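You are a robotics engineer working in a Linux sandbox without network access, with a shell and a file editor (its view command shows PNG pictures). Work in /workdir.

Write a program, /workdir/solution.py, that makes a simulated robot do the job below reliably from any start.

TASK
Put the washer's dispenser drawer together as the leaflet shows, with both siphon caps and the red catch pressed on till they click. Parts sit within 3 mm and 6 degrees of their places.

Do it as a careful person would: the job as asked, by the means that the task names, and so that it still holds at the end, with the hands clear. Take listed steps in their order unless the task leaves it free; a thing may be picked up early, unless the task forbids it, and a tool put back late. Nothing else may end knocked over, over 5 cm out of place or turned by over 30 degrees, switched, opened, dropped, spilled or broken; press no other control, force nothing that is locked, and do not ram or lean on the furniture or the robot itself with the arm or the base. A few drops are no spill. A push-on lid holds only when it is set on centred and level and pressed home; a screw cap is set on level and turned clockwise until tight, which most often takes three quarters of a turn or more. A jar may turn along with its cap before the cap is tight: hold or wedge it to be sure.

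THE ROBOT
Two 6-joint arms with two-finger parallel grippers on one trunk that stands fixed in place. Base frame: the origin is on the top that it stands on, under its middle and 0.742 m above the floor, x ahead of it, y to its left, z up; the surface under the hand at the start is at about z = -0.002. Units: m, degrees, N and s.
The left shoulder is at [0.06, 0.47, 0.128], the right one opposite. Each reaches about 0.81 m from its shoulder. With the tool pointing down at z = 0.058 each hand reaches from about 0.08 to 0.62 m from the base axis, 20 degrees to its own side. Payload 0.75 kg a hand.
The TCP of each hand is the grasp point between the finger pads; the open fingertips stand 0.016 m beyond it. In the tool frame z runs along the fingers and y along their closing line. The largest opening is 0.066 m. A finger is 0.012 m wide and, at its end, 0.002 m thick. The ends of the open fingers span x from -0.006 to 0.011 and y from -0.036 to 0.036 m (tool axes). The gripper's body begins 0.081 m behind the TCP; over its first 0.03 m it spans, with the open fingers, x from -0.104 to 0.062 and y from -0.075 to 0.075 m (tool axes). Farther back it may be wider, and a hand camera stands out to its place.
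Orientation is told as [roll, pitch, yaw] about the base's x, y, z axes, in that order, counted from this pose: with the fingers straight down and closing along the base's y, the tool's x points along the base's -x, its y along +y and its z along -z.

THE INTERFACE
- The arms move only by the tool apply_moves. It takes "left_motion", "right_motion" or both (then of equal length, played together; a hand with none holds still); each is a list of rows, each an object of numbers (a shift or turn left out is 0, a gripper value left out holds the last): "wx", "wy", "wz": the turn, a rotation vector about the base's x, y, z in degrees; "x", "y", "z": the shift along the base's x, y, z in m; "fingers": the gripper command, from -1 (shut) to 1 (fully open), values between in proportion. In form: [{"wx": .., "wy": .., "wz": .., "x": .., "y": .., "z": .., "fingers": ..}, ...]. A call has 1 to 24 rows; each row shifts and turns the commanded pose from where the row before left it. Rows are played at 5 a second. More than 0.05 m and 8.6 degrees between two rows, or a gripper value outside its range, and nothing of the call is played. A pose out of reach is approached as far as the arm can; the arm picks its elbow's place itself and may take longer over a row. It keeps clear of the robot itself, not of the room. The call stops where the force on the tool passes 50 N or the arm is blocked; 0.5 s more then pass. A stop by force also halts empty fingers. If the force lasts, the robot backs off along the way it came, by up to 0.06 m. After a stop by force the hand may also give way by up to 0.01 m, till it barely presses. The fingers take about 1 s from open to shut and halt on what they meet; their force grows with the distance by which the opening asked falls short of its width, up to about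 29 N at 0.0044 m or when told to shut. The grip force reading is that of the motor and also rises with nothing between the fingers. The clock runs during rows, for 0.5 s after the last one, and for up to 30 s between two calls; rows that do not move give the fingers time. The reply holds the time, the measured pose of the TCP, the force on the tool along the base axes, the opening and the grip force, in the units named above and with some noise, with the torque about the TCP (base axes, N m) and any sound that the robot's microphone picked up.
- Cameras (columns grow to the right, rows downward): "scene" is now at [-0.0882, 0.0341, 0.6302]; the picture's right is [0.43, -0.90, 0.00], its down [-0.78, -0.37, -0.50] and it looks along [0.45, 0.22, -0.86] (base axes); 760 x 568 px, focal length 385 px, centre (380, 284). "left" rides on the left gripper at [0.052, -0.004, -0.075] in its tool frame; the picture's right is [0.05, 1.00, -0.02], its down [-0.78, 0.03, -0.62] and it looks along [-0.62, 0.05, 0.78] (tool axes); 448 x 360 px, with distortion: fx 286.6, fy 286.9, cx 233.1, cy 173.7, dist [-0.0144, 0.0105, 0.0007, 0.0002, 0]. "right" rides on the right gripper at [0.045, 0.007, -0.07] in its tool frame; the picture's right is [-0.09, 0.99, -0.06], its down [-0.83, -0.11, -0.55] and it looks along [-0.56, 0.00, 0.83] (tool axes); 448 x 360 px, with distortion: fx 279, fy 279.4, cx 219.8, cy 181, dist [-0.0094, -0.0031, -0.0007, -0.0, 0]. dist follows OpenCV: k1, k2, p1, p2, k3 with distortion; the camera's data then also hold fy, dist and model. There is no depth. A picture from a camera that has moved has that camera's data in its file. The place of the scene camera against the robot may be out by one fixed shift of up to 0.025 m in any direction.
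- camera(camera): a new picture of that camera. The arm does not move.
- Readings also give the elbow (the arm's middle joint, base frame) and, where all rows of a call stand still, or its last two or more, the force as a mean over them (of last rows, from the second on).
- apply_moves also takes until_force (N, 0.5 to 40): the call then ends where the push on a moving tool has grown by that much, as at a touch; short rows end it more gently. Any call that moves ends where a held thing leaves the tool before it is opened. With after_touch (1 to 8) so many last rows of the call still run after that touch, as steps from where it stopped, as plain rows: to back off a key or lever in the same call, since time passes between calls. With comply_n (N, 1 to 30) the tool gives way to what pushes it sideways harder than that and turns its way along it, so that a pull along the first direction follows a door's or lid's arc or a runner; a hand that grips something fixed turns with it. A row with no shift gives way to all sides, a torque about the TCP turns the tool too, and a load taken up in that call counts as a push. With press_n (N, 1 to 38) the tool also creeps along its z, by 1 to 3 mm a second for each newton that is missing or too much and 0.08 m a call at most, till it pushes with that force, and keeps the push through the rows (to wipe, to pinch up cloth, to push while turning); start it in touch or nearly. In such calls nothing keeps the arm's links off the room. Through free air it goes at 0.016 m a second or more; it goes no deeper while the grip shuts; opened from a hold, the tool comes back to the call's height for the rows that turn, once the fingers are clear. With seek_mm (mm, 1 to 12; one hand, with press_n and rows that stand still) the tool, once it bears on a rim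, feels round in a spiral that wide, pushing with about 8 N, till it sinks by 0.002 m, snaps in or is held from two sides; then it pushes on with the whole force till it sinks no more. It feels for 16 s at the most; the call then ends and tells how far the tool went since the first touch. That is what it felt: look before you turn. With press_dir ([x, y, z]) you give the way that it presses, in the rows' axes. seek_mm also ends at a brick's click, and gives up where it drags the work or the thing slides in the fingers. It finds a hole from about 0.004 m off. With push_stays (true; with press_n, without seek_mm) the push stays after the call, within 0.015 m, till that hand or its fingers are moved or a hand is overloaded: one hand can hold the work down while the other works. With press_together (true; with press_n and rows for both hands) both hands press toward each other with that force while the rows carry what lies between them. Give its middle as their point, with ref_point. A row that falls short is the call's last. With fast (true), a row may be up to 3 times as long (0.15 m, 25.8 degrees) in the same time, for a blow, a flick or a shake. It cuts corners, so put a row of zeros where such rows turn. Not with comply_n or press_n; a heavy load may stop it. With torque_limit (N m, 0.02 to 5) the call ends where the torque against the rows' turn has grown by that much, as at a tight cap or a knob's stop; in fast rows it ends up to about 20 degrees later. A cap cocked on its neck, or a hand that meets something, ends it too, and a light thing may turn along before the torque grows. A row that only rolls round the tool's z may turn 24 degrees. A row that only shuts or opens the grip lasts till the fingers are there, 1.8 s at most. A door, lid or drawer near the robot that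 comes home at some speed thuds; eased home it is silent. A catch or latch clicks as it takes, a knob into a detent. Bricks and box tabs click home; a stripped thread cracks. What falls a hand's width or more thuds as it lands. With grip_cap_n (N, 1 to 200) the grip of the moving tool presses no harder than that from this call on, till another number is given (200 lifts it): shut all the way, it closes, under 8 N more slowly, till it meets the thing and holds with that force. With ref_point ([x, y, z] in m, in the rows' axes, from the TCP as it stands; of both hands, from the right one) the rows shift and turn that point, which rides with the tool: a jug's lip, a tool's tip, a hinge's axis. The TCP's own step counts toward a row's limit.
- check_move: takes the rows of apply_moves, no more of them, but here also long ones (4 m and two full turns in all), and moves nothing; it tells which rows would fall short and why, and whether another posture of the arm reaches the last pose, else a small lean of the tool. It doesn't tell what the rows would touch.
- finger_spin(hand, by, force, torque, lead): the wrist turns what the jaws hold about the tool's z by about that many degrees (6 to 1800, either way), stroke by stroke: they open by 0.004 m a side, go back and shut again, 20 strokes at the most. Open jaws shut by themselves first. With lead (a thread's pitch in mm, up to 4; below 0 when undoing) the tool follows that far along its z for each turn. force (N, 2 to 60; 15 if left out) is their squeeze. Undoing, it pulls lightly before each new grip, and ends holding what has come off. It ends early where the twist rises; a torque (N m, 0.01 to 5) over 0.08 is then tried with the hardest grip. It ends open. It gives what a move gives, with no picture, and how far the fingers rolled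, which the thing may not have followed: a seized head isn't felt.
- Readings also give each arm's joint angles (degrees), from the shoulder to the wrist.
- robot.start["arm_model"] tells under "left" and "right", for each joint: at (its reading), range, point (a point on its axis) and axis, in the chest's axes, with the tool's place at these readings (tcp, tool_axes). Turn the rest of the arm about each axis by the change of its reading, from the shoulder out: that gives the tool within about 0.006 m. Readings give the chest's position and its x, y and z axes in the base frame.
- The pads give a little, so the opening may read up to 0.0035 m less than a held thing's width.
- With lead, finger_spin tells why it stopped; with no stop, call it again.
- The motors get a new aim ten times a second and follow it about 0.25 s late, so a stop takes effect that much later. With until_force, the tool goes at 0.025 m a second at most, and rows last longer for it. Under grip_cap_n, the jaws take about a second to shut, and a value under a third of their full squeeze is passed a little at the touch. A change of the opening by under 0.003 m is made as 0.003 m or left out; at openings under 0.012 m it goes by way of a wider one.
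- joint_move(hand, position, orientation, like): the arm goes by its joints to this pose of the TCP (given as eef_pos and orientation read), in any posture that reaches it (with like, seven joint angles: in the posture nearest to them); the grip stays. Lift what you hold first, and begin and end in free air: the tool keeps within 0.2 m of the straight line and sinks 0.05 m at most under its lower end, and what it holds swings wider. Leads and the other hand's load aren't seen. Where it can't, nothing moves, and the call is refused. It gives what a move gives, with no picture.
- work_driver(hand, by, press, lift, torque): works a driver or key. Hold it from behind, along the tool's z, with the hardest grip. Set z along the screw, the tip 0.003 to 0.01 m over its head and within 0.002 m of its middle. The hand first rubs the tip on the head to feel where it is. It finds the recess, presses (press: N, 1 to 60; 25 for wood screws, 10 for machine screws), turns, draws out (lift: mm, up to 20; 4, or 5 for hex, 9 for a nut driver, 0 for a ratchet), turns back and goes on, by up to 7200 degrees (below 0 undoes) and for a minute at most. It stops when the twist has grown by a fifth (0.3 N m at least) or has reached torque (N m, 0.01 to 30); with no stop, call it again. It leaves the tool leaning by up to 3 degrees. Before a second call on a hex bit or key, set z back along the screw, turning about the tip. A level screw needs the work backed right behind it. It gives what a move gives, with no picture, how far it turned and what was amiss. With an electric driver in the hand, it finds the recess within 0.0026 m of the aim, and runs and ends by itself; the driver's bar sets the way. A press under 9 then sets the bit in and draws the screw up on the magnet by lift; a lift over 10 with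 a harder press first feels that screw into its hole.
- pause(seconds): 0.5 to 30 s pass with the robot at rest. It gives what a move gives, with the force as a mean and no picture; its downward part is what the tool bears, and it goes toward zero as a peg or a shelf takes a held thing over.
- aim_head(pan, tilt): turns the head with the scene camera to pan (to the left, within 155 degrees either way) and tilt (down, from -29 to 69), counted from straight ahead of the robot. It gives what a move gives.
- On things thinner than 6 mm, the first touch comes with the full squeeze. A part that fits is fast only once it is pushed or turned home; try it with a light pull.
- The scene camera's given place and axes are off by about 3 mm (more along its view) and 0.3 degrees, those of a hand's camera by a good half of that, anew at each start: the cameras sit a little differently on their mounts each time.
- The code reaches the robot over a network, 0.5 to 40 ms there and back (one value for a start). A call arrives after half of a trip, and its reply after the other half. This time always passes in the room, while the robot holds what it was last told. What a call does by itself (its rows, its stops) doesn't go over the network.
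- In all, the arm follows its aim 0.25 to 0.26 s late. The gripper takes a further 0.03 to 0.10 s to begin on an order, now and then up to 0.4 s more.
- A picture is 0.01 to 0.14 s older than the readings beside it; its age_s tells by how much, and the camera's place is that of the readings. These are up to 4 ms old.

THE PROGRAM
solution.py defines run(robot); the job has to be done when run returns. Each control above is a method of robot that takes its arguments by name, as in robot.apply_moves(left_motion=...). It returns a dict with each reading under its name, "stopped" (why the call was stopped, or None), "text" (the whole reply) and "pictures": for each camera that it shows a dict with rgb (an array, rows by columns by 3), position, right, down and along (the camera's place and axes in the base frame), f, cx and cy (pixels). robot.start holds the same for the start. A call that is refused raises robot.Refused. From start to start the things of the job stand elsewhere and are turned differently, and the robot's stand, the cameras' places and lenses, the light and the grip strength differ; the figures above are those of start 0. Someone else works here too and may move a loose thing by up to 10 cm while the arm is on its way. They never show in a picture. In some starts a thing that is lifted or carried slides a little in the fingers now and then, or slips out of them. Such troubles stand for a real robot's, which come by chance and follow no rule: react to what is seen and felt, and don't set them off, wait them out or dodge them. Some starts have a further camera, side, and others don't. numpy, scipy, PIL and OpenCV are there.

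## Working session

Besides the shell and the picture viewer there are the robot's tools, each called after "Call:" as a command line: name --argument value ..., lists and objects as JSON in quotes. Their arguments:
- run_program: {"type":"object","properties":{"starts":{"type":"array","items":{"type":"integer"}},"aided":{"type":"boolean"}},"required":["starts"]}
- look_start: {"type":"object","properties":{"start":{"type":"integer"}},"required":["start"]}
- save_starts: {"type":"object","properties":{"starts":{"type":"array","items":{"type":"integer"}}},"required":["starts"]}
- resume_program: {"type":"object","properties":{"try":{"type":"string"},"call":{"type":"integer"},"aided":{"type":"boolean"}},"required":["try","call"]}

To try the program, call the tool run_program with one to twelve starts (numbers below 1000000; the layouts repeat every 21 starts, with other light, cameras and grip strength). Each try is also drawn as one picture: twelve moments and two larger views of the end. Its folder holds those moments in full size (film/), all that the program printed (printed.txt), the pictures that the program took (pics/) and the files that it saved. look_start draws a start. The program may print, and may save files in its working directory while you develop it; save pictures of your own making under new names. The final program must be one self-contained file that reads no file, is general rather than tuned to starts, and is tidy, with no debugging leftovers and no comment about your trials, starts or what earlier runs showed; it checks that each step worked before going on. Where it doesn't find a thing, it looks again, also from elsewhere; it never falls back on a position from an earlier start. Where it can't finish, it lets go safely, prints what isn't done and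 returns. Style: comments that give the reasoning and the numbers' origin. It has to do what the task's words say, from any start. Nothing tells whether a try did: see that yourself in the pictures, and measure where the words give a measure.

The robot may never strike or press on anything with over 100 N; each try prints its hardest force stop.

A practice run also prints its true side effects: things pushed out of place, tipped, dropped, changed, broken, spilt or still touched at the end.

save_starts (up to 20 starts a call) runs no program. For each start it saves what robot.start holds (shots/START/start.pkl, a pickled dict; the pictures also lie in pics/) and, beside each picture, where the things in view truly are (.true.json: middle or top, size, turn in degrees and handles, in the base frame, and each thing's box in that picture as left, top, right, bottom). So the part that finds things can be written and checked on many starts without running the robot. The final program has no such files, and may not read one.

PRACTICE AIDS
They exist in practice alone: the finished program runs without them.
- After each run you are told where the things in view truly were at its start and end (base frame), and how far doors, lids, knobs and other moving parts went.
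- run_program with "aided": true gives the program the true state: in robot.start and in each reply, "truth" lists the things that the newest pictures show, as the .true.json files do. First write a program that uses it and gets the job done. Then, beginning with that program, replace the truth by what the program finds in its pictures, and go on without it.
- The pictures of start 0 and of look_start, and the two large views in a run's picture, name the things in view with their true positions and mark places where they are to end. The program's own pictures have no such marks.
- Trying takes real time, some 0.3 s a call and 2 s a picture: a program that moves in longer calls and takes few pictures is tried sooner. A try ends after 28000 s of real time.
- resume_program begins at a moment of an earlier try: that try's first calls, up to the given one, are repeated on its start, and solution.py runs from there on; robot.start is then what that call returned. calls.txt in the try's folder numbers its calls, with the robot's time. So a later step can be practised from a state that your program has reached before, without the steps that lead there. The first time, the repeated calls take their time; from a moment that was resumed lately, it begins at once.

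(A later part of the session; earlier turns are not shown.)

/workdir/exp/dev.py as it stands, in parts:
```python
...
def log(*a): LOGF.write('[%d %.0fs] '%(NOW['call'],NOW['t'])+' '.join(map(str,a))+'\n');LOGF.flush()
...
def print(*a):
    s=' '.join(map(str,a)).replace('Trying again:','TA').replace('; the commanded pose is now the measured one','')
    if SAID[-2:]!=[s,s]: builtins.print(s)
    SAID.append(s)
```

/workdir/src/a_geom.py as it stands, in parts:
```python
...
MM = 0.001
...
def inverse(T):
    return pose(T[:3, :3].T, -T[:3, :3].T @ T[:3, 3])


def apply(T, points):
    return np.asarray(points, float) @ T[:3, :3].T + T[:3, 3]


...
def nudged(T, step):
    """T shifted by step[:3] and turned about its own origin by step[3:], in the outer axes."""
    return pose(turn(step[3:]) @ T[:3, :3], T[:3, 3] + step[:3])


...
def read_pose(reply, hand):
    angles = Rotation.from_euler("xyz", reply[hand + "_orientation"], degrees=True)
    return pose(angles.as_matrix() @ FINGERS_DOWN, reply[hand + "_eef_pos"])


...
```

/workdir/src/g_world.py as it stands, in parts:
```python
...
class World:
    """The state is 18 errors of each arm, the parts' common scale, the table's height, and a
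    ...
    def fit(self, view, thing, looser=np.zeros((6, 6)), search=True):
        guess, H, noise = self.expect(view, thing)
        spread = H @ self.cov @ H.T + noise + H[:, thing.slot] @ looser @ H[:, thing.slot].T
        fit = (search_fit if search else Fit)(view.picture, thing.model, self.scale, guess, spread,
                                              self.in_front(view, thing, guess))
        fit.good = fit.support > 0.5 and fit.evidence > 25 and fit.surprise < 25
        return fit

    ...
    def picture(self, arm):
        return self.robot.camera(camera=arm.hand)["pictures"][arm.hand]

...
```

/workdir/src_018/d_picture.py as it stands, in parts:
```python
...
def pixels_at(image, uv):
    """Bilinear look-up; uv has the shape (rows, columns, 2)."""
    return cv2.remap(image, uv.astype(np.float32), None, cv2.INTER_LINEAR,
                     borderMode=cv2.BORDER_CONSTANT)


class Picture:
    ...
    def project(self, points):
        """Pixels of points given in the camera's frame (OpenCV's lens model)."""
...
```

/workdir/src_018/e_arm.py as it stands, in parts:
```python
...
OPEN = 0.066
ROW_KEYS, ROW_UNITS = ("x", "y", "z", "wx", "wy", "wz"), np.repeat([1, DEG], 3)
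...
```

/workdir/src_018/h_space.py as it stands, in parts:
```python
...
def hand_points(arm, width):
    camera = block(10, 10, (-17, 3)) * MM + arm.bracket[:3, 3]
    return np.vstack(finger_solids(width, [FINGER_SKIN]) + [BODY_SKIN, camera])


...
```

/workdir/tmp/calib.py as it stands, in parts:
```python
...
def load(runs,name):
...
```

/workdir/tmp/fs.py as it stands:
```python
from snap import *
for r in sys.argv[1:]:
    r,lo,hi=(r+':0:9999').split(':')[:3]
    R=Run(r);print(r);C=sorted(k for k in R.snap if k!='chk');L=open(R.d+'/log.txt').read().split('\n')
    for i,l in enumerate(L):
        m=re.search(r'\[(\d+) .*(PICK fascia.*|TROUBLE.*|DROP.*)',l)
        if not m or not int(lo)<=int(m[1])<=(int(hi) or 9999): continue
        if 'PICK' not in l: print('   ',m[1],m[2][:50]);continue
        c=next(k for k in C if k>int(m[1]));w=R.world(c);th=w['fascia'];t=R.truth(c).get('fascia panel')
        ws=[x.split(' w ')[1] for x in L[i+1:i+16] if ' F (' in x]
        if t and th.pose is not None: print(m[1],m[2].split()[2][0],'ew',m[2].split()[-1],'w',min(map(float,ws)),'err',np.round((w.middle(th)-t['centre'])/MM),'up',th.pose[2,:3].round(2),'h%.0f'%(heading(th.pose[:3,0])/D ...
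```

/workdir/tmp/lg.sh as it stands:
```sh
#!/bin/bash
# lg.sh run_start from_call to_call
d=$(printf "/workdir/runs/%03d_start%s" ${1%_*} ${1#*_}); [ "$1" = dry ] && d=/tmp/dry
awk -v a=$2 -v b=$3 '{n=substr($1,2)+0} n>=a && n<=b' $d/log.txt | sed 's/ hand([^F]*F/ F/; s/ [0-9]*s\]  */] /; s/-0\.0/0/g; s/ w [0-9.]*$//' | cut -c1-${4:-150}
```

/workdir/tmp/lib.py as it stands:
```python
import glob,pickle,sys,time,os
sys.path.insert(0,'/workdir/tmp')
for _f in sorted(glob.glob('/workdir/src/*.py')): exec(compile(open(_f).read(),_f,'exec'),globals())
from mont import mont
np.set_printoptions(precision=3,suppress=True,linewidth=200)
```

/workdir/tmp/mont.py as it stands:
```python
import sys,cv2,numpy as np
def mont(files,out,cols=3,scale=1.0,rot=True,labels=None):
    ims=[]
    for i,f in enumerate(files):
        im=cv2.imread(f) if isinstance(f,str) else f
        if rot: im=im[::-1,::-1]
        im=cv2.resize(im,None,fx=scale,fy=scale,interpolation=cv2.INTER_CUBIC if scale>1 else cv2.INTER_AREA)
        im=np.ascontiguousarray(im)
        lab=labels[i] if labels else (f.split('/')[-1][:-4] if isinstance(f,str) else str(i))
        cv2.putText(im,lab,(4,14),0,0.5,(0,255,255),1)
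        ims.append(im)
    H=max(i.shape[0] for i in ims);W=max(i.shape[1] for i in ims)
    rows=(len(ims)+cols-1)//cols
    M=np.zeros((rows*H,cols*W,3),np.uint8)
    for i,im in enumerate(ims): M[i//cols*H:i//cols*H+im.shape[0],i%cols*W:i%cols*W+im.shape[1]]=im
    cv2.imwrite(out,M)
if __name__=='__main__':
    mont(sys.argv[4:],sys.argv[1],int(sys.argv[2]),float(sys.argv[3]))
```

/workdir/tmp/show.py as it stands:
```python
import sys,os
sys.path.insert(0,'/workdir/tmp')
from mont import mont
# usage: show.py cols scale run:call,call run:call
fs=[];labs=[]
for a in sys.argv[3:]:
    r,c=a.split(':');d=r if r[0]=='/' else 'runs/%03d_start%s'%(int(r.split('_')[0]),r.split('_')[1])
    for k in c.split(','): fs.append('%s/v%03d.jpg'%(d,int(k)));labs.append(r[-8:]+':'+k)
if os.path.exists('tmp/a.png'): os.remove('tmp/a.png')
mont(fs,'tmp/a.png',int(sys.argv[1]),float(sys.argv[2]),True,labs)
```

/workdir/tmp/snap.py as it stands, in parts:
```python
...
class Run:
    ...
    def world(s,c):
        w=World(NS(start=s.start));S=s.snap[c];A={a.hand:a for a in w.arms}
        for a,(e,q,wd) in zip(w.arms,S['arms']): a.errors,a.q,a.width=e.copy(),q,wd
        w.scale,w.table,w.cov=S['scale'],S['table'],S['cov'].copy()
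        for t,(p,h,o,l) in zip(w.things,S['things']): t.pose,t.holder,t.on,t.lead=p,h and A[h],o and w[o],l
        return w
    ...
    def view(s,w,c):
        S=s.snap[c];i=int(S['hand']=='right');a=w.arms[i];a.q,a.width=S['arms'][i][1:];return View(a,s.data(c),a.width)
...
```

Call:
run_program --starts '[7,8,11,12,16,17]' --aided true

```text
start 7: the program ran to its end; ended at 5765 s after 2763 calls; force stops 0; side effects: none; picture: runs/021_start7/film.png
truly, at the start (base frame, m): dispenser drawer middle [0.189, 0.167, 0.019], turned -100.0 degrees; softener insert middle [0.258, -0.004, 0.014], turned -61.0 degrees; bleach insert middle [0.245, 0.363, 0.014], turned 3.0 degrees; liquid gate middle [0.374, -0.067, 0.023], turned 82.0 degrees; fascia panel middle [0.388, 0.08, 0.026], turned -9.0 degrees; softener siphon cap middle [0.449, 0.368, 0.001], turned -3.0 degrees; bleach siphon cap middle [0.42, 0.24, 0.001], turned 124.0 degrees; release catch middle [0.116, 0.053, -0.001], turned 20.0 degrees; slotted block middle [0.374, -0.067, 0.0], turned -98.0 degrees; dispenser drawer leaflet middle [0.647, 0.118, 0.118], turned -88.0 degrees; descaler sachets box middle [0.611, 0.653, 0.073], turned -105.0 degrees
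truly, at the end (base frame, m): dispenser drawer middle [0.191, 0.162, 0.019], turned -100.0 degrees; softener insert middle [0.143, 0.135, 0.018], turned 80.0 degrees; bleach insert middle [0.217, 0.121, 0.018], turned 170.0 degrees; liquid gate middle [0.221, 0.187, 0.021], turned 80.0 degrees; fascia panel middle [0.206, 0.101, 0.077], turned -58.0 degrees; softener siphon cap middle [0.143, 0.135, 0.03], turned -26.0 degrees; release catch middle [0.262, 0.114, 0.033], turned 80.0 degrees; slotted block middle [0.374, -0.067, 0.0], turned -98.0 degrees; descaler sachets box middle [0.611, 0.653, 0.073], turned -105.0 degrees
TA dropped
TA the fascia hasn't been found yet
TA stopped in row 12 (right hand): the arm was blocked (upper arm on something outside)
TA stopped in row 12 (right hand): the arm was blocked (upper arm on something outside)
TA stopped in row 11 (right hand): the arm was blocked (upper arm on something outside)
TA stopped in row 11 (right hand): the arm was blocked (upper arm on something outside)
TA stopped in row 12 (right hand): the arm was blocked (upper arm on something outside)
TA stopped in row 11 (right hand): the arm was blocked (upper arm on something outside)
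TA stopped in row 11 (right hand): the arm was blocked (upper arm on something outside)
TA stopped in row 12 (right hand): the arm was blocked (upper arm on something outside)
TA stopped in row 11 (right hand): the arm was blocked (upper arm on something outside)
TA stopped in row 11 (right hand): the arm was blocked (upper arm on something outside)
TA stopped in row 12 (right hand): the arm was blocked (upper arm on something outside)
TA stopped in row 11 (right hand): the arm was blocked (upper arm on something outside)
TA stopped in row 11 (right hand): the arm was blocked (upper arm on something outside)
TA stopped in row 12 (right hand): the arm was blocked (upper arm on something outside)
TA stopped in row 11 (right hand): the arm was blocked (upper arm on something outside)
TA stopped in row 11 (right hand): the arm was blocked (upper arm on something outside)
33 tries weren't enough
['D']
snaps 3 thuds 0
VERDICT ['fascia panel(57.5 128.8 48.0)42 tilt 0']

start 8: the program ran to its end; ended at 1016 s after 838 calls; force stops 0; side effects: none; picture: runs/021_start8/film.png
truly, at the start (base frame, m): dispenser drawer middle [0.447, 0.187, 0.028], turned 47.0 degrees; softener insert middle [0.26, 0.245, 0.023], turned -63.0 degrees; bleach insert middle [0.234, 0.541, 0.023], turned -10.0 degrees; liquid gate middle [0.401, -0.057, 0.032], turned -119.0 degrees; fascia panel middle [0.148, -0.122, 0.034], turned -173.0 degrees; softener siphon cap middle [0.348, 0.511, 0.01], turned -23.0 degrees; bleach siphon cap middle [0.27, 0.118, 0.01], turned 62.0 degrees; release catch middle [0.289, -0.097, 0.008], turned 29.0 degrees; slotted block middle [0.421, -0.055, 0.01], turned -119.0 degrees; dispenser drawer leaflet middle [0.679, 0.217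, 0.128], turned -91.0 degrees
truly, at the end (base frame, m): dispenser drawer middle [0.431, 0.221, 0.028], turned 27.0 degrees; softener insert middle [0.481, 0.199, 0.027], turned 27.0 degrees; bleach insert middle [0.448, 0.263, 0.027], turned 27.0 degrees; liquid gate middle [0.394, 0.229, 0.03], turned -153.0 degrees; fascia panel middle [0.476, 0.13, 0.037], turned 27.0 degrees; softener siphon cap middle [0.481, 0.199, 0.039], turned -170.0 degrees; bleach siphon cap middle [0.448, 0.263, 0.039], turned -154.0 degrees; release catch middle [0.427, 0.305, 0.041], turned -154.0 degrees; slotted block middle [0.428, -0.053, 0.01], turned -114.0 degrees; dispenser drawer leaflet middle [0.679, 0.217, 0.128], turned -91.0 degrees
TA dropped
TA dropped
['D', 'back', 't0', 'D', 'D', 'back', 't0']
snaps 3 thuds 2
VERDICT ok

start 11: the program ran to its end; ended at 1529 s after 1231 calls; force stops 0; side effects: none; picture: runs/021_start11/film.png
truly, at the start (base frame, m): dispenser drawer middle [0.246, 0.091, 0.019], turned -176.0 degrees; softener insert middle [0.196, 0.397, 0.014], turned 61.0 degrees; bleach insert middle [0.354, 0.292, 0.014], turned -156.0 degrees; liquid gate middle [0.396, 0.05, 0.023], turned 84.0 degrees; fascia panel middle [0.169, -0.129, 0.025], turned -135.0 degrees; softener siphon cap middle [0.342, -0.228, 0.003], turned -173.0 degrees; bleach siphon cap middle [0.271, 0.527, 0.003], turned -160.0 degrees; release catch middle [0.134, 0.22, 0.001], turned -47.0 degrees; dispenser drawer leaflet middle [0.602, 0.153, 0.118], turned -95.0 degrees; slotted block middle [0.396, 0.05, 0.002], turned -96.0 degrees
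truly, at the end (base frame, m): dispenser drawer middle [0.248, 0.087, 0.019], turned -176.0 degrees; softener insert middle [0.215, 0.123, 0.018], turned 4.0 degrees; bleach insert middle [0.219, 0.056, 0.018], turned 4.0 degrees; liquid gate middle [0.276, 0.067, 0.021], turned 4.0 degrees; fascia panel middle [0.107, 0.106, 0.025], turned 42.0 degrees; softener siphon cap middle [0.215, 0.123, 0.029], turned -86.0 degrees; bleach siphon cap middle [0.219, 0.056, 0.029], turned 5.0 degrees; release catch middle [0.222, 0.015, 0.031], turned 4.0 degrees; slotted block middle [0.396, 0.05, 0.002], turned -96.0 degrees
TA dropped
TA dropped
TA the fascia isn't where it was
TA the grip on the fascia missed
TA the fascia isn't where it was
TA the fascia isn't where it was
33 tries weren't enough
['D', 'face', 't0', 'D', 'back', 't180']
snaps 3 thuds 0
VERDICT ['fascia panel(139.3 64.1 -3.0)-142 tilt 180']

start 12: the program ran to its end; ended at 1048 s after 878 calls; force stops 0; side effects: none; picture: runs/021_start12/film.png
truly, at the start (base frame, m): dispenser drawer middle [0.386, 0.205, 0.021], turned -95.0 degrees; softener insert middle [0.217, -0.085, 0.016], turned 159.0 degrees; bleach insert middle [0.301, 0.382, 0.016], turned 142.0 degrees; liquid gate middle [0.233, 0.16, 0.025], turned 82.0 degrees; fascia panel middle [0.117, 0.015, 0.028], turned -94.0 degrees; softener siphon cap middle [0.304, -0.061, 0.003], turned -63.0 degrees; bleach siphon cap middle [0.335, 0.075, 0.003], turned 86.0 degrees; release catch middle [0.245, 0.283, 0.002], turned -130.0 degrees; slotted block middle [0.233, 0.16, 0.003], turned -98.0 degrees
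truly, at the end (base frame, m): dispenser drawer middle [0.393, 0.202, 0.021], turned -94.0 degrees; softener insert middle [0.348, 0.171, 0.02], turned 86.0 degrees; bleach insert middle [0.423, 0.164, 0.02], turned -94.0 degrees; liquid gate middle [0.419, 0.229, 0.023], turned -94.0 degrees; fascia panel middle [0.291, 0.21, 0.031], turned -94.0 degrees; softener siphon cap middle [0.348, 0.171, 0.033], turned 10.0 degrees; bleach siphon cap middle [0.423, 0.164, 0.033], turned 56.0 degrees; release catch middle [0.468, 0.161, 0.035], turned 85.0 degrees; slotted block middle [0.224, 0.157, 0.003], turned -93.0 degrees; dispenser drawer leaflet middle [0.614, 0.121, 0.119], turned -94.0 degrees
TA dropped
TA the fascia hasn't been found yet
TA dropped
TA dropped
['D', 'face', 't0', 'D', 'D']
snaps 3 thuds 0
VERDICT ok

start 16: the program ran to its end; ended at 1055 s after 860 calls; force stops 0; side effects: none; picture: runs/021_start16/film.png
truly, at the start (base frame, m): dispenser drawer middle [0.181, 0.09, 0.02], turned 175.0 degrees; softener insert middle [0.313, -0.103, 0.015], turned 4.0 degrees; bleach insert middle [0.27, 0.329, 0.015], turned 40.0 degrees; liquid gate middle [0.368, 0.031, 0.024], turned -115.0 degrees; fascia panel middle [0.146, -0.169, 0.026], turned 33.0 degrees; softener siphon cap middle [0.066, 0.313, 0.003], turned -31.0 degrees; bleach siphon cap middle [0.297, 0.239, 0.003], turned -91.0 degrees; release catch middle [0.308, -0.293, 0.001], turned 91.0 degrees; descaler sachets box middle [0.618, 0.658, 0.053], turned -42.0 degrees
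truly, at the end (base frame, m): dispenser drawer middle [0.183, 0.079, 0.02], turned 175.0 degrees; softener insert middle [0.152, 0.124, 0.019], turned 175.0 degrees; bleach insert middle [0.146, 0.052, 0.019], turned 85.0 degrees; liquid gate middle [0.209, 0.054, 0.022], turned 175.0 degrees; fascia panel middle [0.191, 0.178, 0.029], turned 175.0 degrees; softener siphon cap middle [0.152, 0.124, 0.031], turned -156.0 degrees; bleach siphon cap middle [0.146, 0.052, 0.031], turned -19.0 degrees; release catch middle [0.143, 0.007, 0.033], turned 175.0 degrees; slotted block middle [0.369, 0.03, 0.002], turned 65.0 degrees; dispenser drawer leaflet middle [0.61, 0.101, 0.127], turned -94.0 degrees
TA dropped
TA dropped
['D', 'back', 't0', 'D', 'face', 't0', 'D', 'face', 't0']
snaps 3 thuds 0
VERDICT ok

start 17: the program ran to its end; ended at 909 s after 764 calls; force stops 0; side effects: none; picture: runs/021_start17/film.png
truly, at the start (base frame, m): dispenser drawer middle [0.265, 0.147, 0.028], turned 97.0 degrees; softener insert middle [0.339, -0.079, 0.023], turned 140.0 degrees; bleach insert middle [0.282, 0.313, 0.023], turned -133.0 degrees; liquid gate middle [0.04, 0.12, 0.032], turned 17.0 degrees; fascia panel middle [0.126, -0.293, 0.035], turned 120.0 degrees; softener siphon cap middle [0.095, 0.267, 0.009], turned 4.0 degrees; bleach siphon cap middle [0.009, 0.293, 0.009], turned -31.0 degrees; release catch middle [0.065, -0.07, 0.008], turned 139.0 degrees; dispenser drawer leaflet middle [0.507, 0.159, 0.136], turned -91.0 degrees; slotted block middle [0.04, 0.12, 0.009], turned -163.0 degrees; descaler sachets box middle [0.522, 0.572, 0.078], turned -133.0 degrees
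truly, at the end (base frame, m): dispenser drawer middle [0.265, 0.145, 0.028], turned 97.0 degrees; softener insert middle [0.306, 0.186, 0.027], turned 97.0 degrees; bleach insert middle [0.23, 0.176, 0.027], turned -173.0 degrees; liquid gate middle [0.244, 0.112, 0.03], turned -83.0 degrees; fascia panel middle [0.401, 0.143, 0.03], turned 89.0 degrees; softener siphon cap middle [0.306, 0.186, 0.04], turned -174.0 degrees; bleach siphon cap middle [0.23, 0.176, 0.04], turned 172.0 degrees; release catch middle [0.181, 0.171, 0.042], turned 97.0 degrees; descaler sachets box middle [0.522, 0.572, 0.078], turned -133.0 degrees; dispenser drawer leaflet middle [0.508, 0.159, 0.136], turned -91.0 degrees
TA the softener insert isn't where it was
TA dropped
TA the fascia hasn't been found yet
the fascia can't be found
['D']
snaps 3 thuds 0
VERDICT ['fascia panel(-18.6 -27.5 -8.4)-8 tilt 46']
```

```bash
cd /workdir/tmp && export OMP_NUM_THREADS=1 OPENBLAS_NUM_THREADS=1 && python fs.py 21_11:0:720 21_17 21_12; grep -n "DROP\|TROUBLE" ../runs/021_start7/log.txt | head -4 | cut -c1-100; python - <<'E'
from snap import *
R=Run('21_7');n=0
for k,e in enumerate(R.rec):
    if e[0]=='move' and e[2]['stopped'] and 'blocked' in e[2]['stopped']:
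        p=next(x for x in R.rec[:k][::-1] if x[0]=='move');T=read_pose(p[2],'right')
        for row in e[1]['right_motion']: T=nudged(T,[row.get(x,0) for x in ROW_KEYS]*ROW_UNITS)
        print(k,p[2]['right_joint angles'],p[2]['right_eef_pos'],'->',T[:3,3],e[2]['right_joint angles'],e[2]['right_eef_pos'],e[2]['right_elbow'],e[2]['right_force']);n+=1
        if n>1: break
E
```

```text
21_11
399 l ew 12.9 w 12.1 err [6. 1. 1.] up [0.   0.01 1.  ] h-135 lead 3.2 true [0.169, -0.129, 0.025] -135.0 0
    413 DROP fascia (186.5 -113.2 103.2)
    415 TROUBLE dropped
424 l ew 5.1 w 0.0 err [5. 2. 0.] up [ 0.   1.  -0.1] h-140 lead 1.8 true [0.13, -0.084, 0.004] -141.0 96
449 l ew 12.3 w 11.6 err [ 8. -0.  0.] up [ 0.01  0.99 -0.12] h62 lead 1.8 true [0.075, 0.145, 0.004] 62.0 96
482 l ew 12.9 w 12.2 err [8. 0. 2.] up [ 0.   -0.01  1.  ] h60 lead 2.5 true [0.079, 0.138, 0.025] 60.0 0
    498 DROP fascia (113.7 142.1 105.5)
    500 TROUBLE dropped
513 l ew 12.9 w 12.2 err [ 7.  1. -0.] up [-0.   -0.99  0.12] h41 lead 0.0 true [0.094, 0.122, 0.004] 41.0 96
545 l ew 12.9 w 21.1 err [ 4. -2. -6.] up [-0.07 -0.01  1.  ] h41 lead 0.7 true [0.107, 0.106, 0.025] 42.0 180
    549 TROUBLE the fascia isn't where it was
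555 l ew 12.9 w 17.5 err [ 1.  6. -5.] up [-0.01 -0.03  1.  ] h42 lead 1.3 true [0.107, 0.106, 0.025] 42.0 180
    568 TROUBLE the grip on the fascia missed
578 l ew 12.9 w 29.0 err [-0.  5. -6.] up [ 0.01 -0.05  1.  ] h41 lead 1.7 true [0.107, 0.106, 0.025] 42.0 180
    582 TROUBLE the fascia isn't where it was
590 l ew 12.9 w 29.0 err [ 3.  5. -3.] up [ 0.01 -0.03  1.  ] h41 lead 3.0 true [0.107, 0.106, 0.025] 42.0 180
    594 TROUBLE the fascia isn't where it was
602 l ew 12.9 w 29.0 err [ 5.  4. -1.] up [-0.   -0.02  1.  ] h42 lead 3.0 true [0.107, 0.106, 0.025] 42.0 180
    606 TROUBLE the fascia isn't where it was
614 l ew 12.9 w 29.0 err [7. 3. 0.] up [-0.   -0.01  1.  ] h42 lead 3.0 true [0.107, 0.106, 0.025] 42.0 180
    618 TROUBLE the fascia isn't where it was
626 l ew 12.9 w 29.0 err [7. 3. 0.] up [-0.   -0.01  1.  ] h42 lead 3.0 true [0.107, 0.106, 0.025] 42.0 180
    630 TROUBLE the fascia isn't where it was
638 l ew 12.9 w 29.0 err [7. 3. 1.] up [-0.   -0.01  1.  ] h42 lead 3.0 true [0.107, 0.106, 0.025] 42.0 180
    642 TROUBLE the fascia isn't where it was
650 l ew 12.9 w 29.0 err [ 5.  4. -1.] up [-0.   -0.01  1.  ] h42 lead 3.0 true [0.107, 0.106, 0.025] 42.0 180
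    654 TROUBLE the fascia isn't where it was
662 l ew 12.9 w 29.0 err [7. 3. 0.] up [-0.   -0.01  1.  ] h42 lead 3.0 true [0.107, 0.106, 0.025] 42.0 180
    666 TROUBLE the fascia isn't where it was
674 l ew 12.9 w 29.0 err [7. 3. 1.] up [-0.   -0.01  1.  ] h42 lead 3.0 true [0.107, 0.106, 0.025] 42.0 180
    678 TROUBLE the fascia isn't where it was
686 l ew 12.9 w 29.0 err [7. 3. 1.] up [-0.   -0.01  1.  ] h42 lead 3.0 true [0.107, 0.106, 0.025] 42.0 180
    690 TROUBLE the fascia isn't where it was
698 l ew 12.9 w 29.0 err [ 5.  4. -0.] up [-0.   -0.01  1.  ] h42 lead 3.0 true [0.107, 0.106, 0.025] 42.0 180
    702 TROUBLE the fascia isn't where it was
710 l ew 12.9 w 29.0 err [7. 3. 0.] up [-0.   -0.01  1.  ] h42 lead 3.0 true [0.107, 0.106, 0.025] 42.0 180
    714 TROUBLE the fascia isn't where it was
21_17
    260 TROUBLE the softener insert isn't where it was
452 r ew 14.8 w 13.9 err [ 3.  0. -0.] up [ 0. -0.  1.] h121 lead 3.3 true [0.126, -0.293, 0.035] 120.0 0
477 l ew 14.8 w 14.3 err [-1.  1. -1.] up [0.03 0.03 1.  ] h30 lead 3.3 true [0.128, -0.011, 0.035] 29.0 0
    490 DROP fascia (361.9 153.1 166.5)
    492 TROUBLE dropped
    531 TROUBLE the fascia hasn't been found yet
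21_12
472 l ew 14.4 w 13.4 err [-5. -2.  0.] up [-0.  0.  1.] h-94 lead 2.9 true [0.117, 0.015, 0.028] -94.0 0
    487 DROP fascia (275.6 183.4 116.4)
    489 TROUBLE dropped
    532 TROUBLE the fascia hasn't been found yet
545 l ew 5.7 w 3.2 err [-3. -3. -0.] up [ 0.16  0.99 -0.01] h-97 lead 0.6 true [0.21, 0.251, 0.014] -97.0 91
569 l ew 13.7 w 13.1 err [-4. -2. -1.] up [-0.01  0.99 -0.12] h90 lead 0.8 true [0.124, 0.139, 0.005] 90.0 96
598 l ew 14.4 w 13.4 err [-4. -2.  1.] up [-0.   -0.01  1.  ] h89 lead 2.4 true [0.125, 0.138, 0.028] 89.0 0
    613 DROP fascia (120.3 135.6 91.4)
    615 TROUBLE dropped
620 l ew 14.4 w 13.4 err [-4. -2.  0.] up [ 0. -0.  1.] h88 lead 2.7 true [0.127, 0.119, 0.028] 88.0 0
    633 DROP fascia (140.4 123.0 108.8)
    635 TROUBLE dropped
640 l ew 14.4 w 13.4 err [-4. -2.  0.] up [ 0.   -0.01  1.  ] h105 lead 2.8 true [0.143, 0.125, 0.028] 105.0 0
438:[453 657s] DROP fascia (208.4 97.1 152.5)
441:[455 659s] TROUBLE dropped
478:[495 741s] TROUBLE the fascia hasn't been found yet
507:[531 903s] TROUBLE stopped in row 12 (right hand): the arm was blocked (upper arm on something o
530 [0.0, -26.1, 0.0, 112.1, -0.4, 93.6, -1.4] [0.2821, -0.4714, 0.2447] -> [ 0.094 -0.327  0.138] [55.6, -36.5, 0.0, 132.9, -0.5, 83.9, 55.2] [0.1555, -0.3336, 0.1714] [-0.0141, -0.5779, 0.4049] [0.2, -1.3, -3.0]
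565 [-0.1, -26.2, 0.0, 112.2, -0.1, 93.0, -1.5] [0.2839, -0.4707, 0.2448] -> [ 0.096 -0.327  0.138] [54.9, -36.7, 0.0, 132.9, -1.3, 83.2, 55.3] [0.161, -0.3346, 0.1724] [-0.0159, -0.578, 0.4041] [-1.6, -1.3, -2.5]
```

View /workdir/runs/021_start7/film.png

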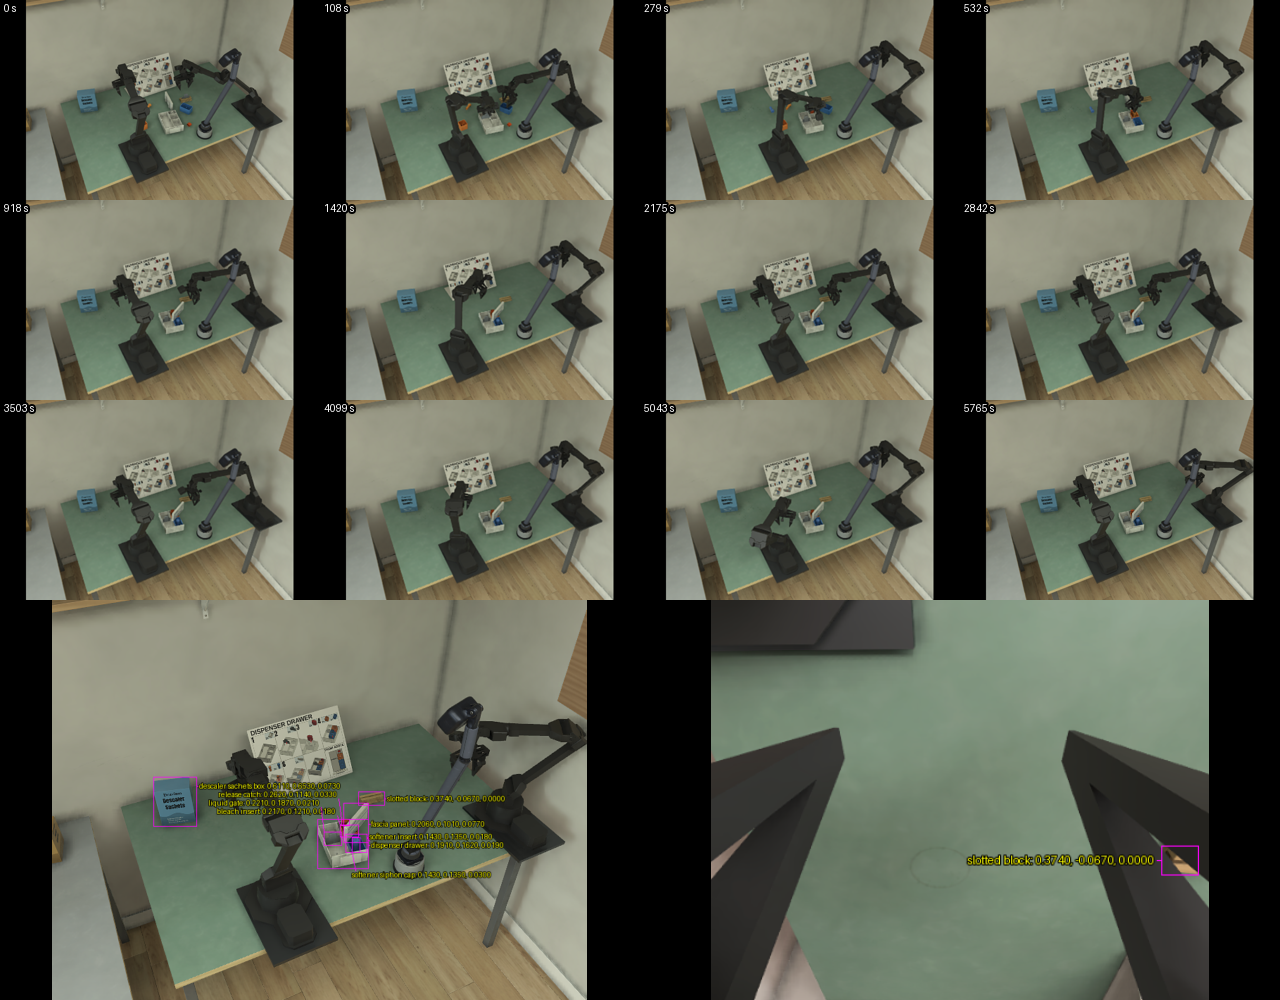

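```bash
cd /workdir/tmp && export OMP_NUM_THREADS=1 OPENBLAS_NUM_THREADS=1 && cat > wall.py <<'E'
from snap import *
for d in sorted(glob.glob('/workdir/runs/*')):
    n=int(d.split('/')[-1][:3])
    if n not in eval(sys.argv[1]): continue
    R=Run('%d_%s'%(n,d.split('start')[1]));w=World(NS(start=R.start));o=[]
    for a,s in zip(w.arms,(1,-1)):
        P=hand_points(a,OPEN);M=[(k,e[2]) for k,e in enumerate(R.rec) if e[0]=='move']
        e=max((s*r[a.hand+'_elbow'][1],k) for k,r in M);h=max(((s*apply(read_pose(r,a.hand),P)[:,1]).max(),k) for k,r in M)
        o.append('%s elbow %.3f@%d hand %.3f@%d'%(a.hand,*e,*h))
    print(R.name,*o)
E
python wall.py "(18,21)"; python - <<'E'
from lib import *
ims=[]
for s in range(21):
    S=pickle.load(open('/workdir/shots/%d/start.pkl'%s,'rb'));d=S['pictures']['right'];P=Picture(d);im=np.ascontiguousarray(d['rgb'][:,:,::-1])
    for y,c in((-.55,(0,255,255)),(-.6,(0,0,255)),(-.65,(255,0,0)),(-.7,(255,0,255))):
        uv=P.project(apply(inverse(P.told),np.array([(x,y,0) for x in np.linspace(.3,.8,20)])));cv2.polylines(im,[np.int32(uv)],False,c,1)
    ims.append(im)
mont(ims,'a.png',7,.6,True,[str(s) for s in range(21)])
E
```

```text
18_1 left elbow 0.558@15 hand 0.558@7 right elbow 0.585@38 hand 0.557@24
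18_10 left elbow 0.529@15 hand 0.560@116 right elbow 0.546@36 hand 0.568@24
18_13 left elbow 0.551@15 hand 0.586@5 right elbow 0.470@17 hand 0.631@18
18_15 left elbow 0.565@158 hand 0.597@1 right elbow 0.488@32 hand 0.589@24
18_2 left elbow 0.555@15 hand 0.686@100 right elbow 0.472@87 hand 0.553@333
18_3 left elbow 0.565@15 hand 0.548@40 right elbow 0.548@34 hand 0.595@24
18_4 left elbow 0.511@15 hand 0.557@383 right elbow 0.494@32 hand 0.585@24
18_5 left elbow 0.559@301 hand 0.725@300 right elbow 0.485@443 hand 0.590@18
18_6 left elbow 0.527@15 hand 0.581@5 right elbow 0.471@298 hand 0.570@18
18_9 left elbow 0.543@360 hand 0.660@129 right elbow 0.471@478 hand 0.552@24
21_11 left elbow 0.563@15 hand 0.647@266 right elbow 0.476@422 hand 0.555@52
21_12 left elbow 0.552@500 hand 0.689@521 right elbow 0.558@526 hand 0.564@528
21_16 left elbow 0.566@15 hand 0.581@0 right elbow 0.479@33 hand 0.570@19
21_17 left elbow 0.621@548 hand 0.694@522 right elbow 0.582@566 hand 0.601@529
21_7 left elbow 0.617@654 hand 0.686@488 right elbow 0.578@1361 hand 0.569@491
21_8 left elbow 0.582@16 hand 0.707@202 right elbow 0.472@36 hand 0.592@24
```

View /workdir/tmp/a.png

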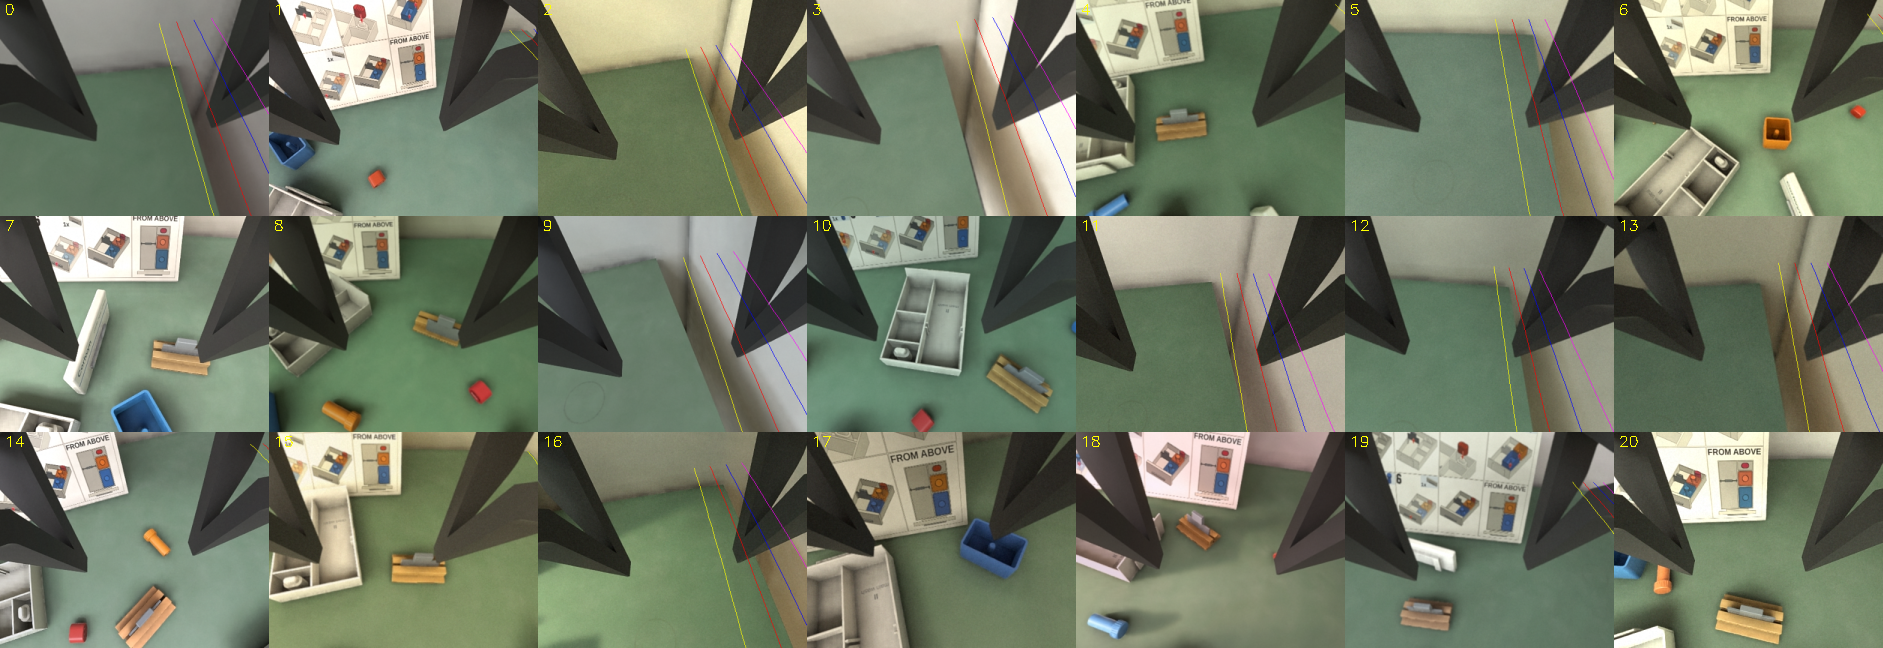

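```bash
cd /workdir/tmp && export OMP_NUM_THREADS=1 OPENBLAS_NUM_THREADS=1 && sed -n 110,182p ../src/a_geom.py; python - <<'E'
import json,glob
Y=[]
for f in glob.glob('/workdir/shots/*/pics/*.true.json'):
    j=json.load(open(f));j=j if isinstance(j,list) else j.get('things')
    Y+=[(t.get('centre',t.get('middle'))[1],t.get('centre',t.get('middle'))[0],t['name'],int(f.split('/')[3])) for t in j if 'box' not in t['name']]
Y=sorted(set(Y));print(Y[:6],Y[-4:])
E
cd ..; python tmp/show.py 3 .6 21_17:495,497 21_7:458 21_11:508,511,513 2>&1 | tail -1; tmp/lg.sh 21_11 500 520 140 | grep -v " F "; tmp/lg.sh 21_17 492 500;  tmp/lg.sh 21_7 455 460
```

```text
def read_pose(reply, hand):
    angles = Rotation.from_euler("xyz", reply[hand + "_orientation"], degrees=True)
    return pose(angles.as_matrix() @ FINGERS_DOWN, reply[hand + "_eef_pos"])


# ----------------------------------------------------------------------------------------
# The arm's geometry
# ----------------------------------------------------------------------------------------

class Chain:
    """Waist, shoulder, elbow and a spherical wrist, with the lengths of arm_model.

    Joint vectors hold the six real joints in radians, with the left arm's mirrored signs
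    undone so that one set of formulas serves both arms.
    """

    UPPER = np.array([0.05955, 0.0, 0.3])  # shoulder to elbow with the shoulder at zero
    FORE = 0.3                             # elbow to wrist
    HAND = 0.1998                          # wrist to TCP
    REAL = [0, 1, 3, 4, 5, 6]              # the third of the seven readings is a dummy

    def __init__(self, start, hand):
        model = start["arm_model"][hand]
        side = -1.0 if hand == "left" else 1.0
        self.signs = np.array([side, 1, 1, side, 1, side])
        self.shoulder = np.array(model["point"][1]) + [0, 0, start["chest position"][2]]
        self.low, self.high = np.array(model["range"])[self.REAL].T * DEG

    def from_reading(self, angles):
        return np.array(angles)[self.REAL] * self.signs * DEG

    def frames(self, q):
        """The tool's pose, and a point on and the direction of each joint's axis."""
        waist = turn_z(q[0])
        fore = waist @ turn_y(q[1] + q[2])
        rolled = fore @ turn_z(q[3])
        tool = rolled @ turn_y(q[4]) @ turn_z(q[5])
        elbow = self.shoulder + waist @ turn_y(q[1]) @ self.UPPER
        wrist = elbow + fore[:, 2] * self.FORE
        points = np.array([self.shoulder, self.shoulder, elbow, wrist, wrist, wrist])
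        axes = np.array([UP, waist[:, 1], waist[:, 1], fore[:, 2], rolled[:, 1], tool[:, 2]])
        return pose(tool, wrist + tool[:, 2] * self.HAND), points, axes

    def tool(self, q):
        return self.frames(q)[0]

    def jacobian(self, q):
        T, points, axes = self.frames(q)
        return np.vstack([np.cross(axes, T[:3, 3] - points).T, axes.T])

    def joints(self, T, near=None):
        """The elbow-up joints for a tool pose, or None where the arm is too short."""
        v = T[:3, 3] - T[:3, 2] * self.HAND - self.shoulder
        out, span = math.hypot(v[0], v[1]), np.linalg.norm(v)
        upper = np.linalg.norm(self.UPPER)
        crook = math.atan2(self.UPPER[0], self.UPPER[2])
        cos_bend = (span ** 2 - upper ** 2 - self.FORE ** 2) / (2 * upper * self.FORE)
        if abs(cos_bend) > 1:
            return None
        bend = math.acos(cos_bend)
        lean = math.atan2(out, v[2]) - math.atan2(self.FORE * math.sin(bend),
                                                  upper + self.FORE * cos_bend)
        waist = heading(v)
        W = (turn_z(waist) @ turn_y(lean + bend)).T @ T[:3, :3]
        q = np.array([waist, lean - crook, bend + crook, math.atan2(W[1, 2], W[0, 2]),
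                      math.acos(np.clip(W[2, 2], -1, 1)), math.atan2(W[2, 1], -W[2, 0])])
        return q if near is None else near + wrapped(q - near)

    def room(self, q):
        """How far the joints are from their nearest limit."""
        return min((q - self.low).min(), (self.high - q).min())
[(-0.337, 0.212, 'fascia panel', 1), (-0.337, 0.212, 'fascia panel', 22), (-0.311, 0.392, 'release catch', 6), (-0.311, 0.392, 'release catch', 27), (-0.307, 0.341, 'softener siphon cap', 10), (-0.307, 0.341, 'softener siphon cap', 31)] [(0.527, 0.271, 'bleach siphon cap', 11), (0.527, 0.271, 'bleach siphon cap', 32), (0.541, 0.234, 'bleach insert', 8), (0.541, 0.234, 'bleach insert', 29)]
TypeError: 'NoneType' object is not subscriptable
[500] TROUBLE dropped
[500] STEP fascia 
[500] lose fascia
[503] look l drawer 0.77/461/1 sI 0.73/219/1 bI 0.77/83/0 block 0.83/109/1 gate 0.62/49/0 sC 0.59/50/0 
[503] found fascia (100.3 122.6 5.5) up 00 lead -0.1 n 1
[503] INSPECT fascia -0.1
[505] look l drawer 0.77/452/2 fascia 0.86/495/7 sI 0.72/256/1 bI 0.68/82/0 gate 0.77/62/0 sC 0.68/76/1 bC 0.83/36/0 
[508] look l drawer 0.79/320/1 fascia 0.80/481/6 sI 0.78/220/2 sC 0.79/159/1 
[510] look l drawer 0.84/260/2 fascia 0.66/384/2 sI 0.93/348/1 bI 0.97/147/2 sC 0.64/162/2 
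[513] look l drawer 0.70/431/1 fascia 0.82/457/9 sI 0.70/151/0 bI 0.79/144/1 block 0.73/80/0 gate 0.75/67/1 sC 0.58/67/0 bC 0.69/64/0 catch 
[513] STAND UP back
[513] PICK fascia left lean 0 at (100.6 122.6 3.5) lead 0.0 s 0.926 table -6.3 expect
[517] look l fascia 0.92/404/5 
[519] look l fascia 0.90/447/2 
[492] (-5.2 10.6 129.9)(0.3 -0.3 -2.9) F (-0.2 -0.6 -2.2)
[492] TROUBLE dropped
[492] STEP fascia 
[492] lose fascia
[495] look l drawer 0.77/840/3 sI 0.84/312/0 bI 0.91/96/1 gate 0.56/43/0 sC 0.74/94/1 
[495] found fascia None
[497] look l drawer 0.77/651/2 sI 0.83/292/1 bI 0.91/139/0 sC 0.72/86/1 bC 0.79/48/0 
[497] found fascia None
[499] look l drawer 0.80/999/1 sI 0.84/345/0 bI 0.90/297/1 block 0.61/64/0 gate 0.61/92/0 sC 0.72/86/1 bC 0.80/93/1 catch 0.82/77/0 
[499] found fascia None
[455] (58.3 128.1 125.3)(0.3 -0.5 41.4) F (1.8 -3.1 -0.5)
[455] TROUBLE dropped
[455] STEP fascia 
[455] lose fascia
[458] look l drawer 0.69/809/2 sI 0.63/233/1 block 0.81/165/1 sC 0.90/73/1 catch 0.64/50/0 MISSED ['bleach insert', 'bleach cap']
[458] found fascia None
[460] look l drawer 0.68/701/2 sI 0.66/198/3 block 0.78/222/2 sC 0.80/55/1 catch 0.72/44/0 MISSED ['bleach insert', 'bleach cap']
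[460] found fascia None
```

```bash
cd /workdir; python tmp/show.py 4 .5 21_17:495,499 21_7:458,460 21_11:505,508,513,517
```

```text
(no output)
```

View /workdir/tmp/a.png

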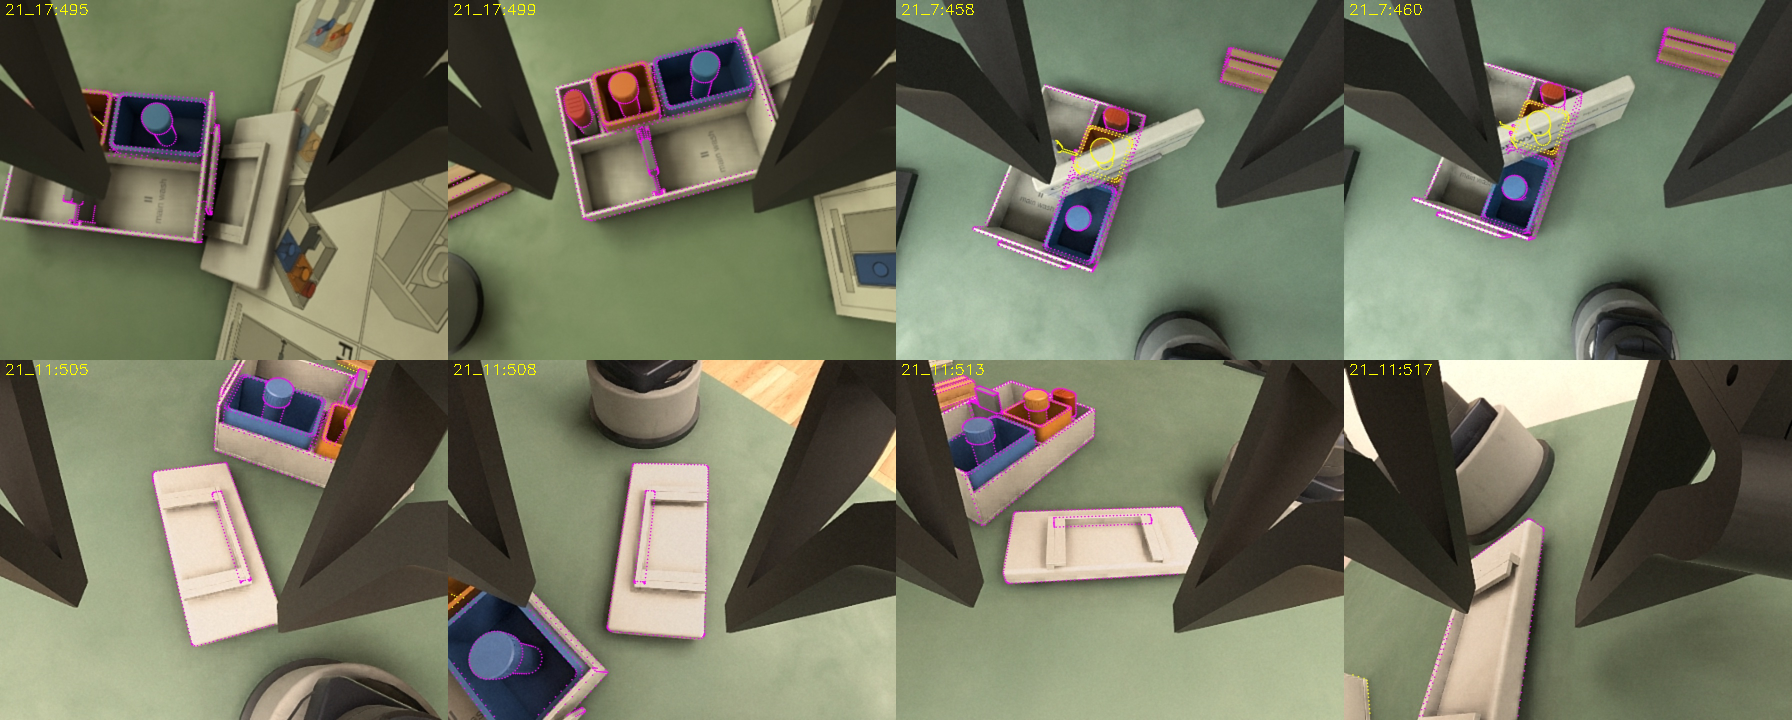

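```bash
cd /workdir/tmp && export OMP_NUM_THREADS=1 OPENBLAS_NUM_THREADS=1 && cat > t7.py <<'E'
from snap import *
for r,cs in(('18_15',(538,484,489)),('18_6',(414,393)),('13_2',(660,665)),('20_9',(367,447)),('21_11',(505,508,513)),('20_2',(108,111))):
    R=Run(r)
    for c in cs:
        w=R.world(c);v=R.view(w,c);th=w['fascia'];f=w.fit(v,th)
        face=np.array([[(x,-8.4,z) for x in range(-60,61,4)] for z in range(27,50,1)])*MM*w.scale;uv=v.picture.project(apply(f.pose,face));L=np.log(pixels_at(np.float32(v.picture.rgb),uv)+5)
        p=np.median(L[...,2]-L[...,0],1);print(r,c,'px %.1f'%(np.linalg.norm(uv[0,15]-uv[-1,15])/22),np.int32((p-np.median(p))*100))
E
python t7.py; grep -n "def shows" -A8 ../src/d_picture.py
```

```text
18_15 538 px 1.4 [ 0  0  0  0  0  0  0  0  0  0  1  7 18 30 21  9  1  0  0  0  0  0  0]
18_15 484 px 1.2 [ 9 15 17 12  4  0 -1 -1 -1 -1 -1 -1 -2 -2 -2 -2  0  2  1  0  0  0  0]
18_15 489 px 1.1 [12 18 17 10  4  0 -2 -2 -2 -2 -2 -2 -2 -1  0  0  1  2  2  2  1 -1 -3]
18_6 414 px 1.1 [-8 -7 -6 -4 -3 -2 -1 -1  0  0  0  3 10 21 22 12  4  1  0  0  0  0  0]
18_6 393 px 1.0 [-8 -5 -4 -2 -1  0  0  0  0  0  0  2  7 13 10  4  1  0  0  0  0  0  0]
13_2 660 px 1.1 [-3 -2 -2 -2 -2 -1 -1 -1 -1  0  0  3 11 19 17  9  2  0  0  0  0  0  0]
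13_2 665 px 0.8 [ 1  0  0 -1 -1 -1 -1 -1  0  0  2  6  9 11  9  6  3  0  0  0  0  0  0]
20_9 367 px 1.1 [ 0  0  0  0  0  0  0  0  0  0  1  7 19 27 17  6  1  0  0  0  0  0  0]
20_9 447 px 1.1 [ 0  0  0  0  0  0  0  0  0  0  1  5 15 29 25 11  3  0  0  0  0  0  0]
21_11 505 px 1.2 [-3 -2 -2 -1 -1  0  0  0  0  0  0  0  0  0  0  0  0  0  0  0  0  0  0]
21_11 508 px 1.2 [-3 -2 -1  0  0  0  0  0  0  0  0  0  0  0  0  0  0  0  0  0  0  0  1]
21_11 513 px 0.9 [-1 -1 -1  0  0  0  0  0  0  0  0  0  0  0  0  0  0  0  0  0  0  0  0]
20_2 108 px 1.1 [0 0 0 0 0 0 0 0 0 0 0 0 0 0 0 0 0 0 0 0 0 0 0]
20_2 111 px 1.9 [0 0 0 0 0 0 0 0 0 0 0 0 0 0 0 0 0 0 0 0 0 0 0]
49:    def shows(self, uv, border=3):
50-        within = np.all((uv > border) & (uv < self.size - 1 - border), -1)
51-        at = np.clip(uv, 0, self.size - 1).round().astype(int)
52-        return within & (self.hidden[at[..., 1], at[..., 0]] == 0)
53-
54-    def slopes(self, blur):
55-        """Colour gradients in units of a step's height, relative to the local brightness."""
56-        if blur not in self._slopes:
57-            image = self.rgb.astype(np.float32)
```

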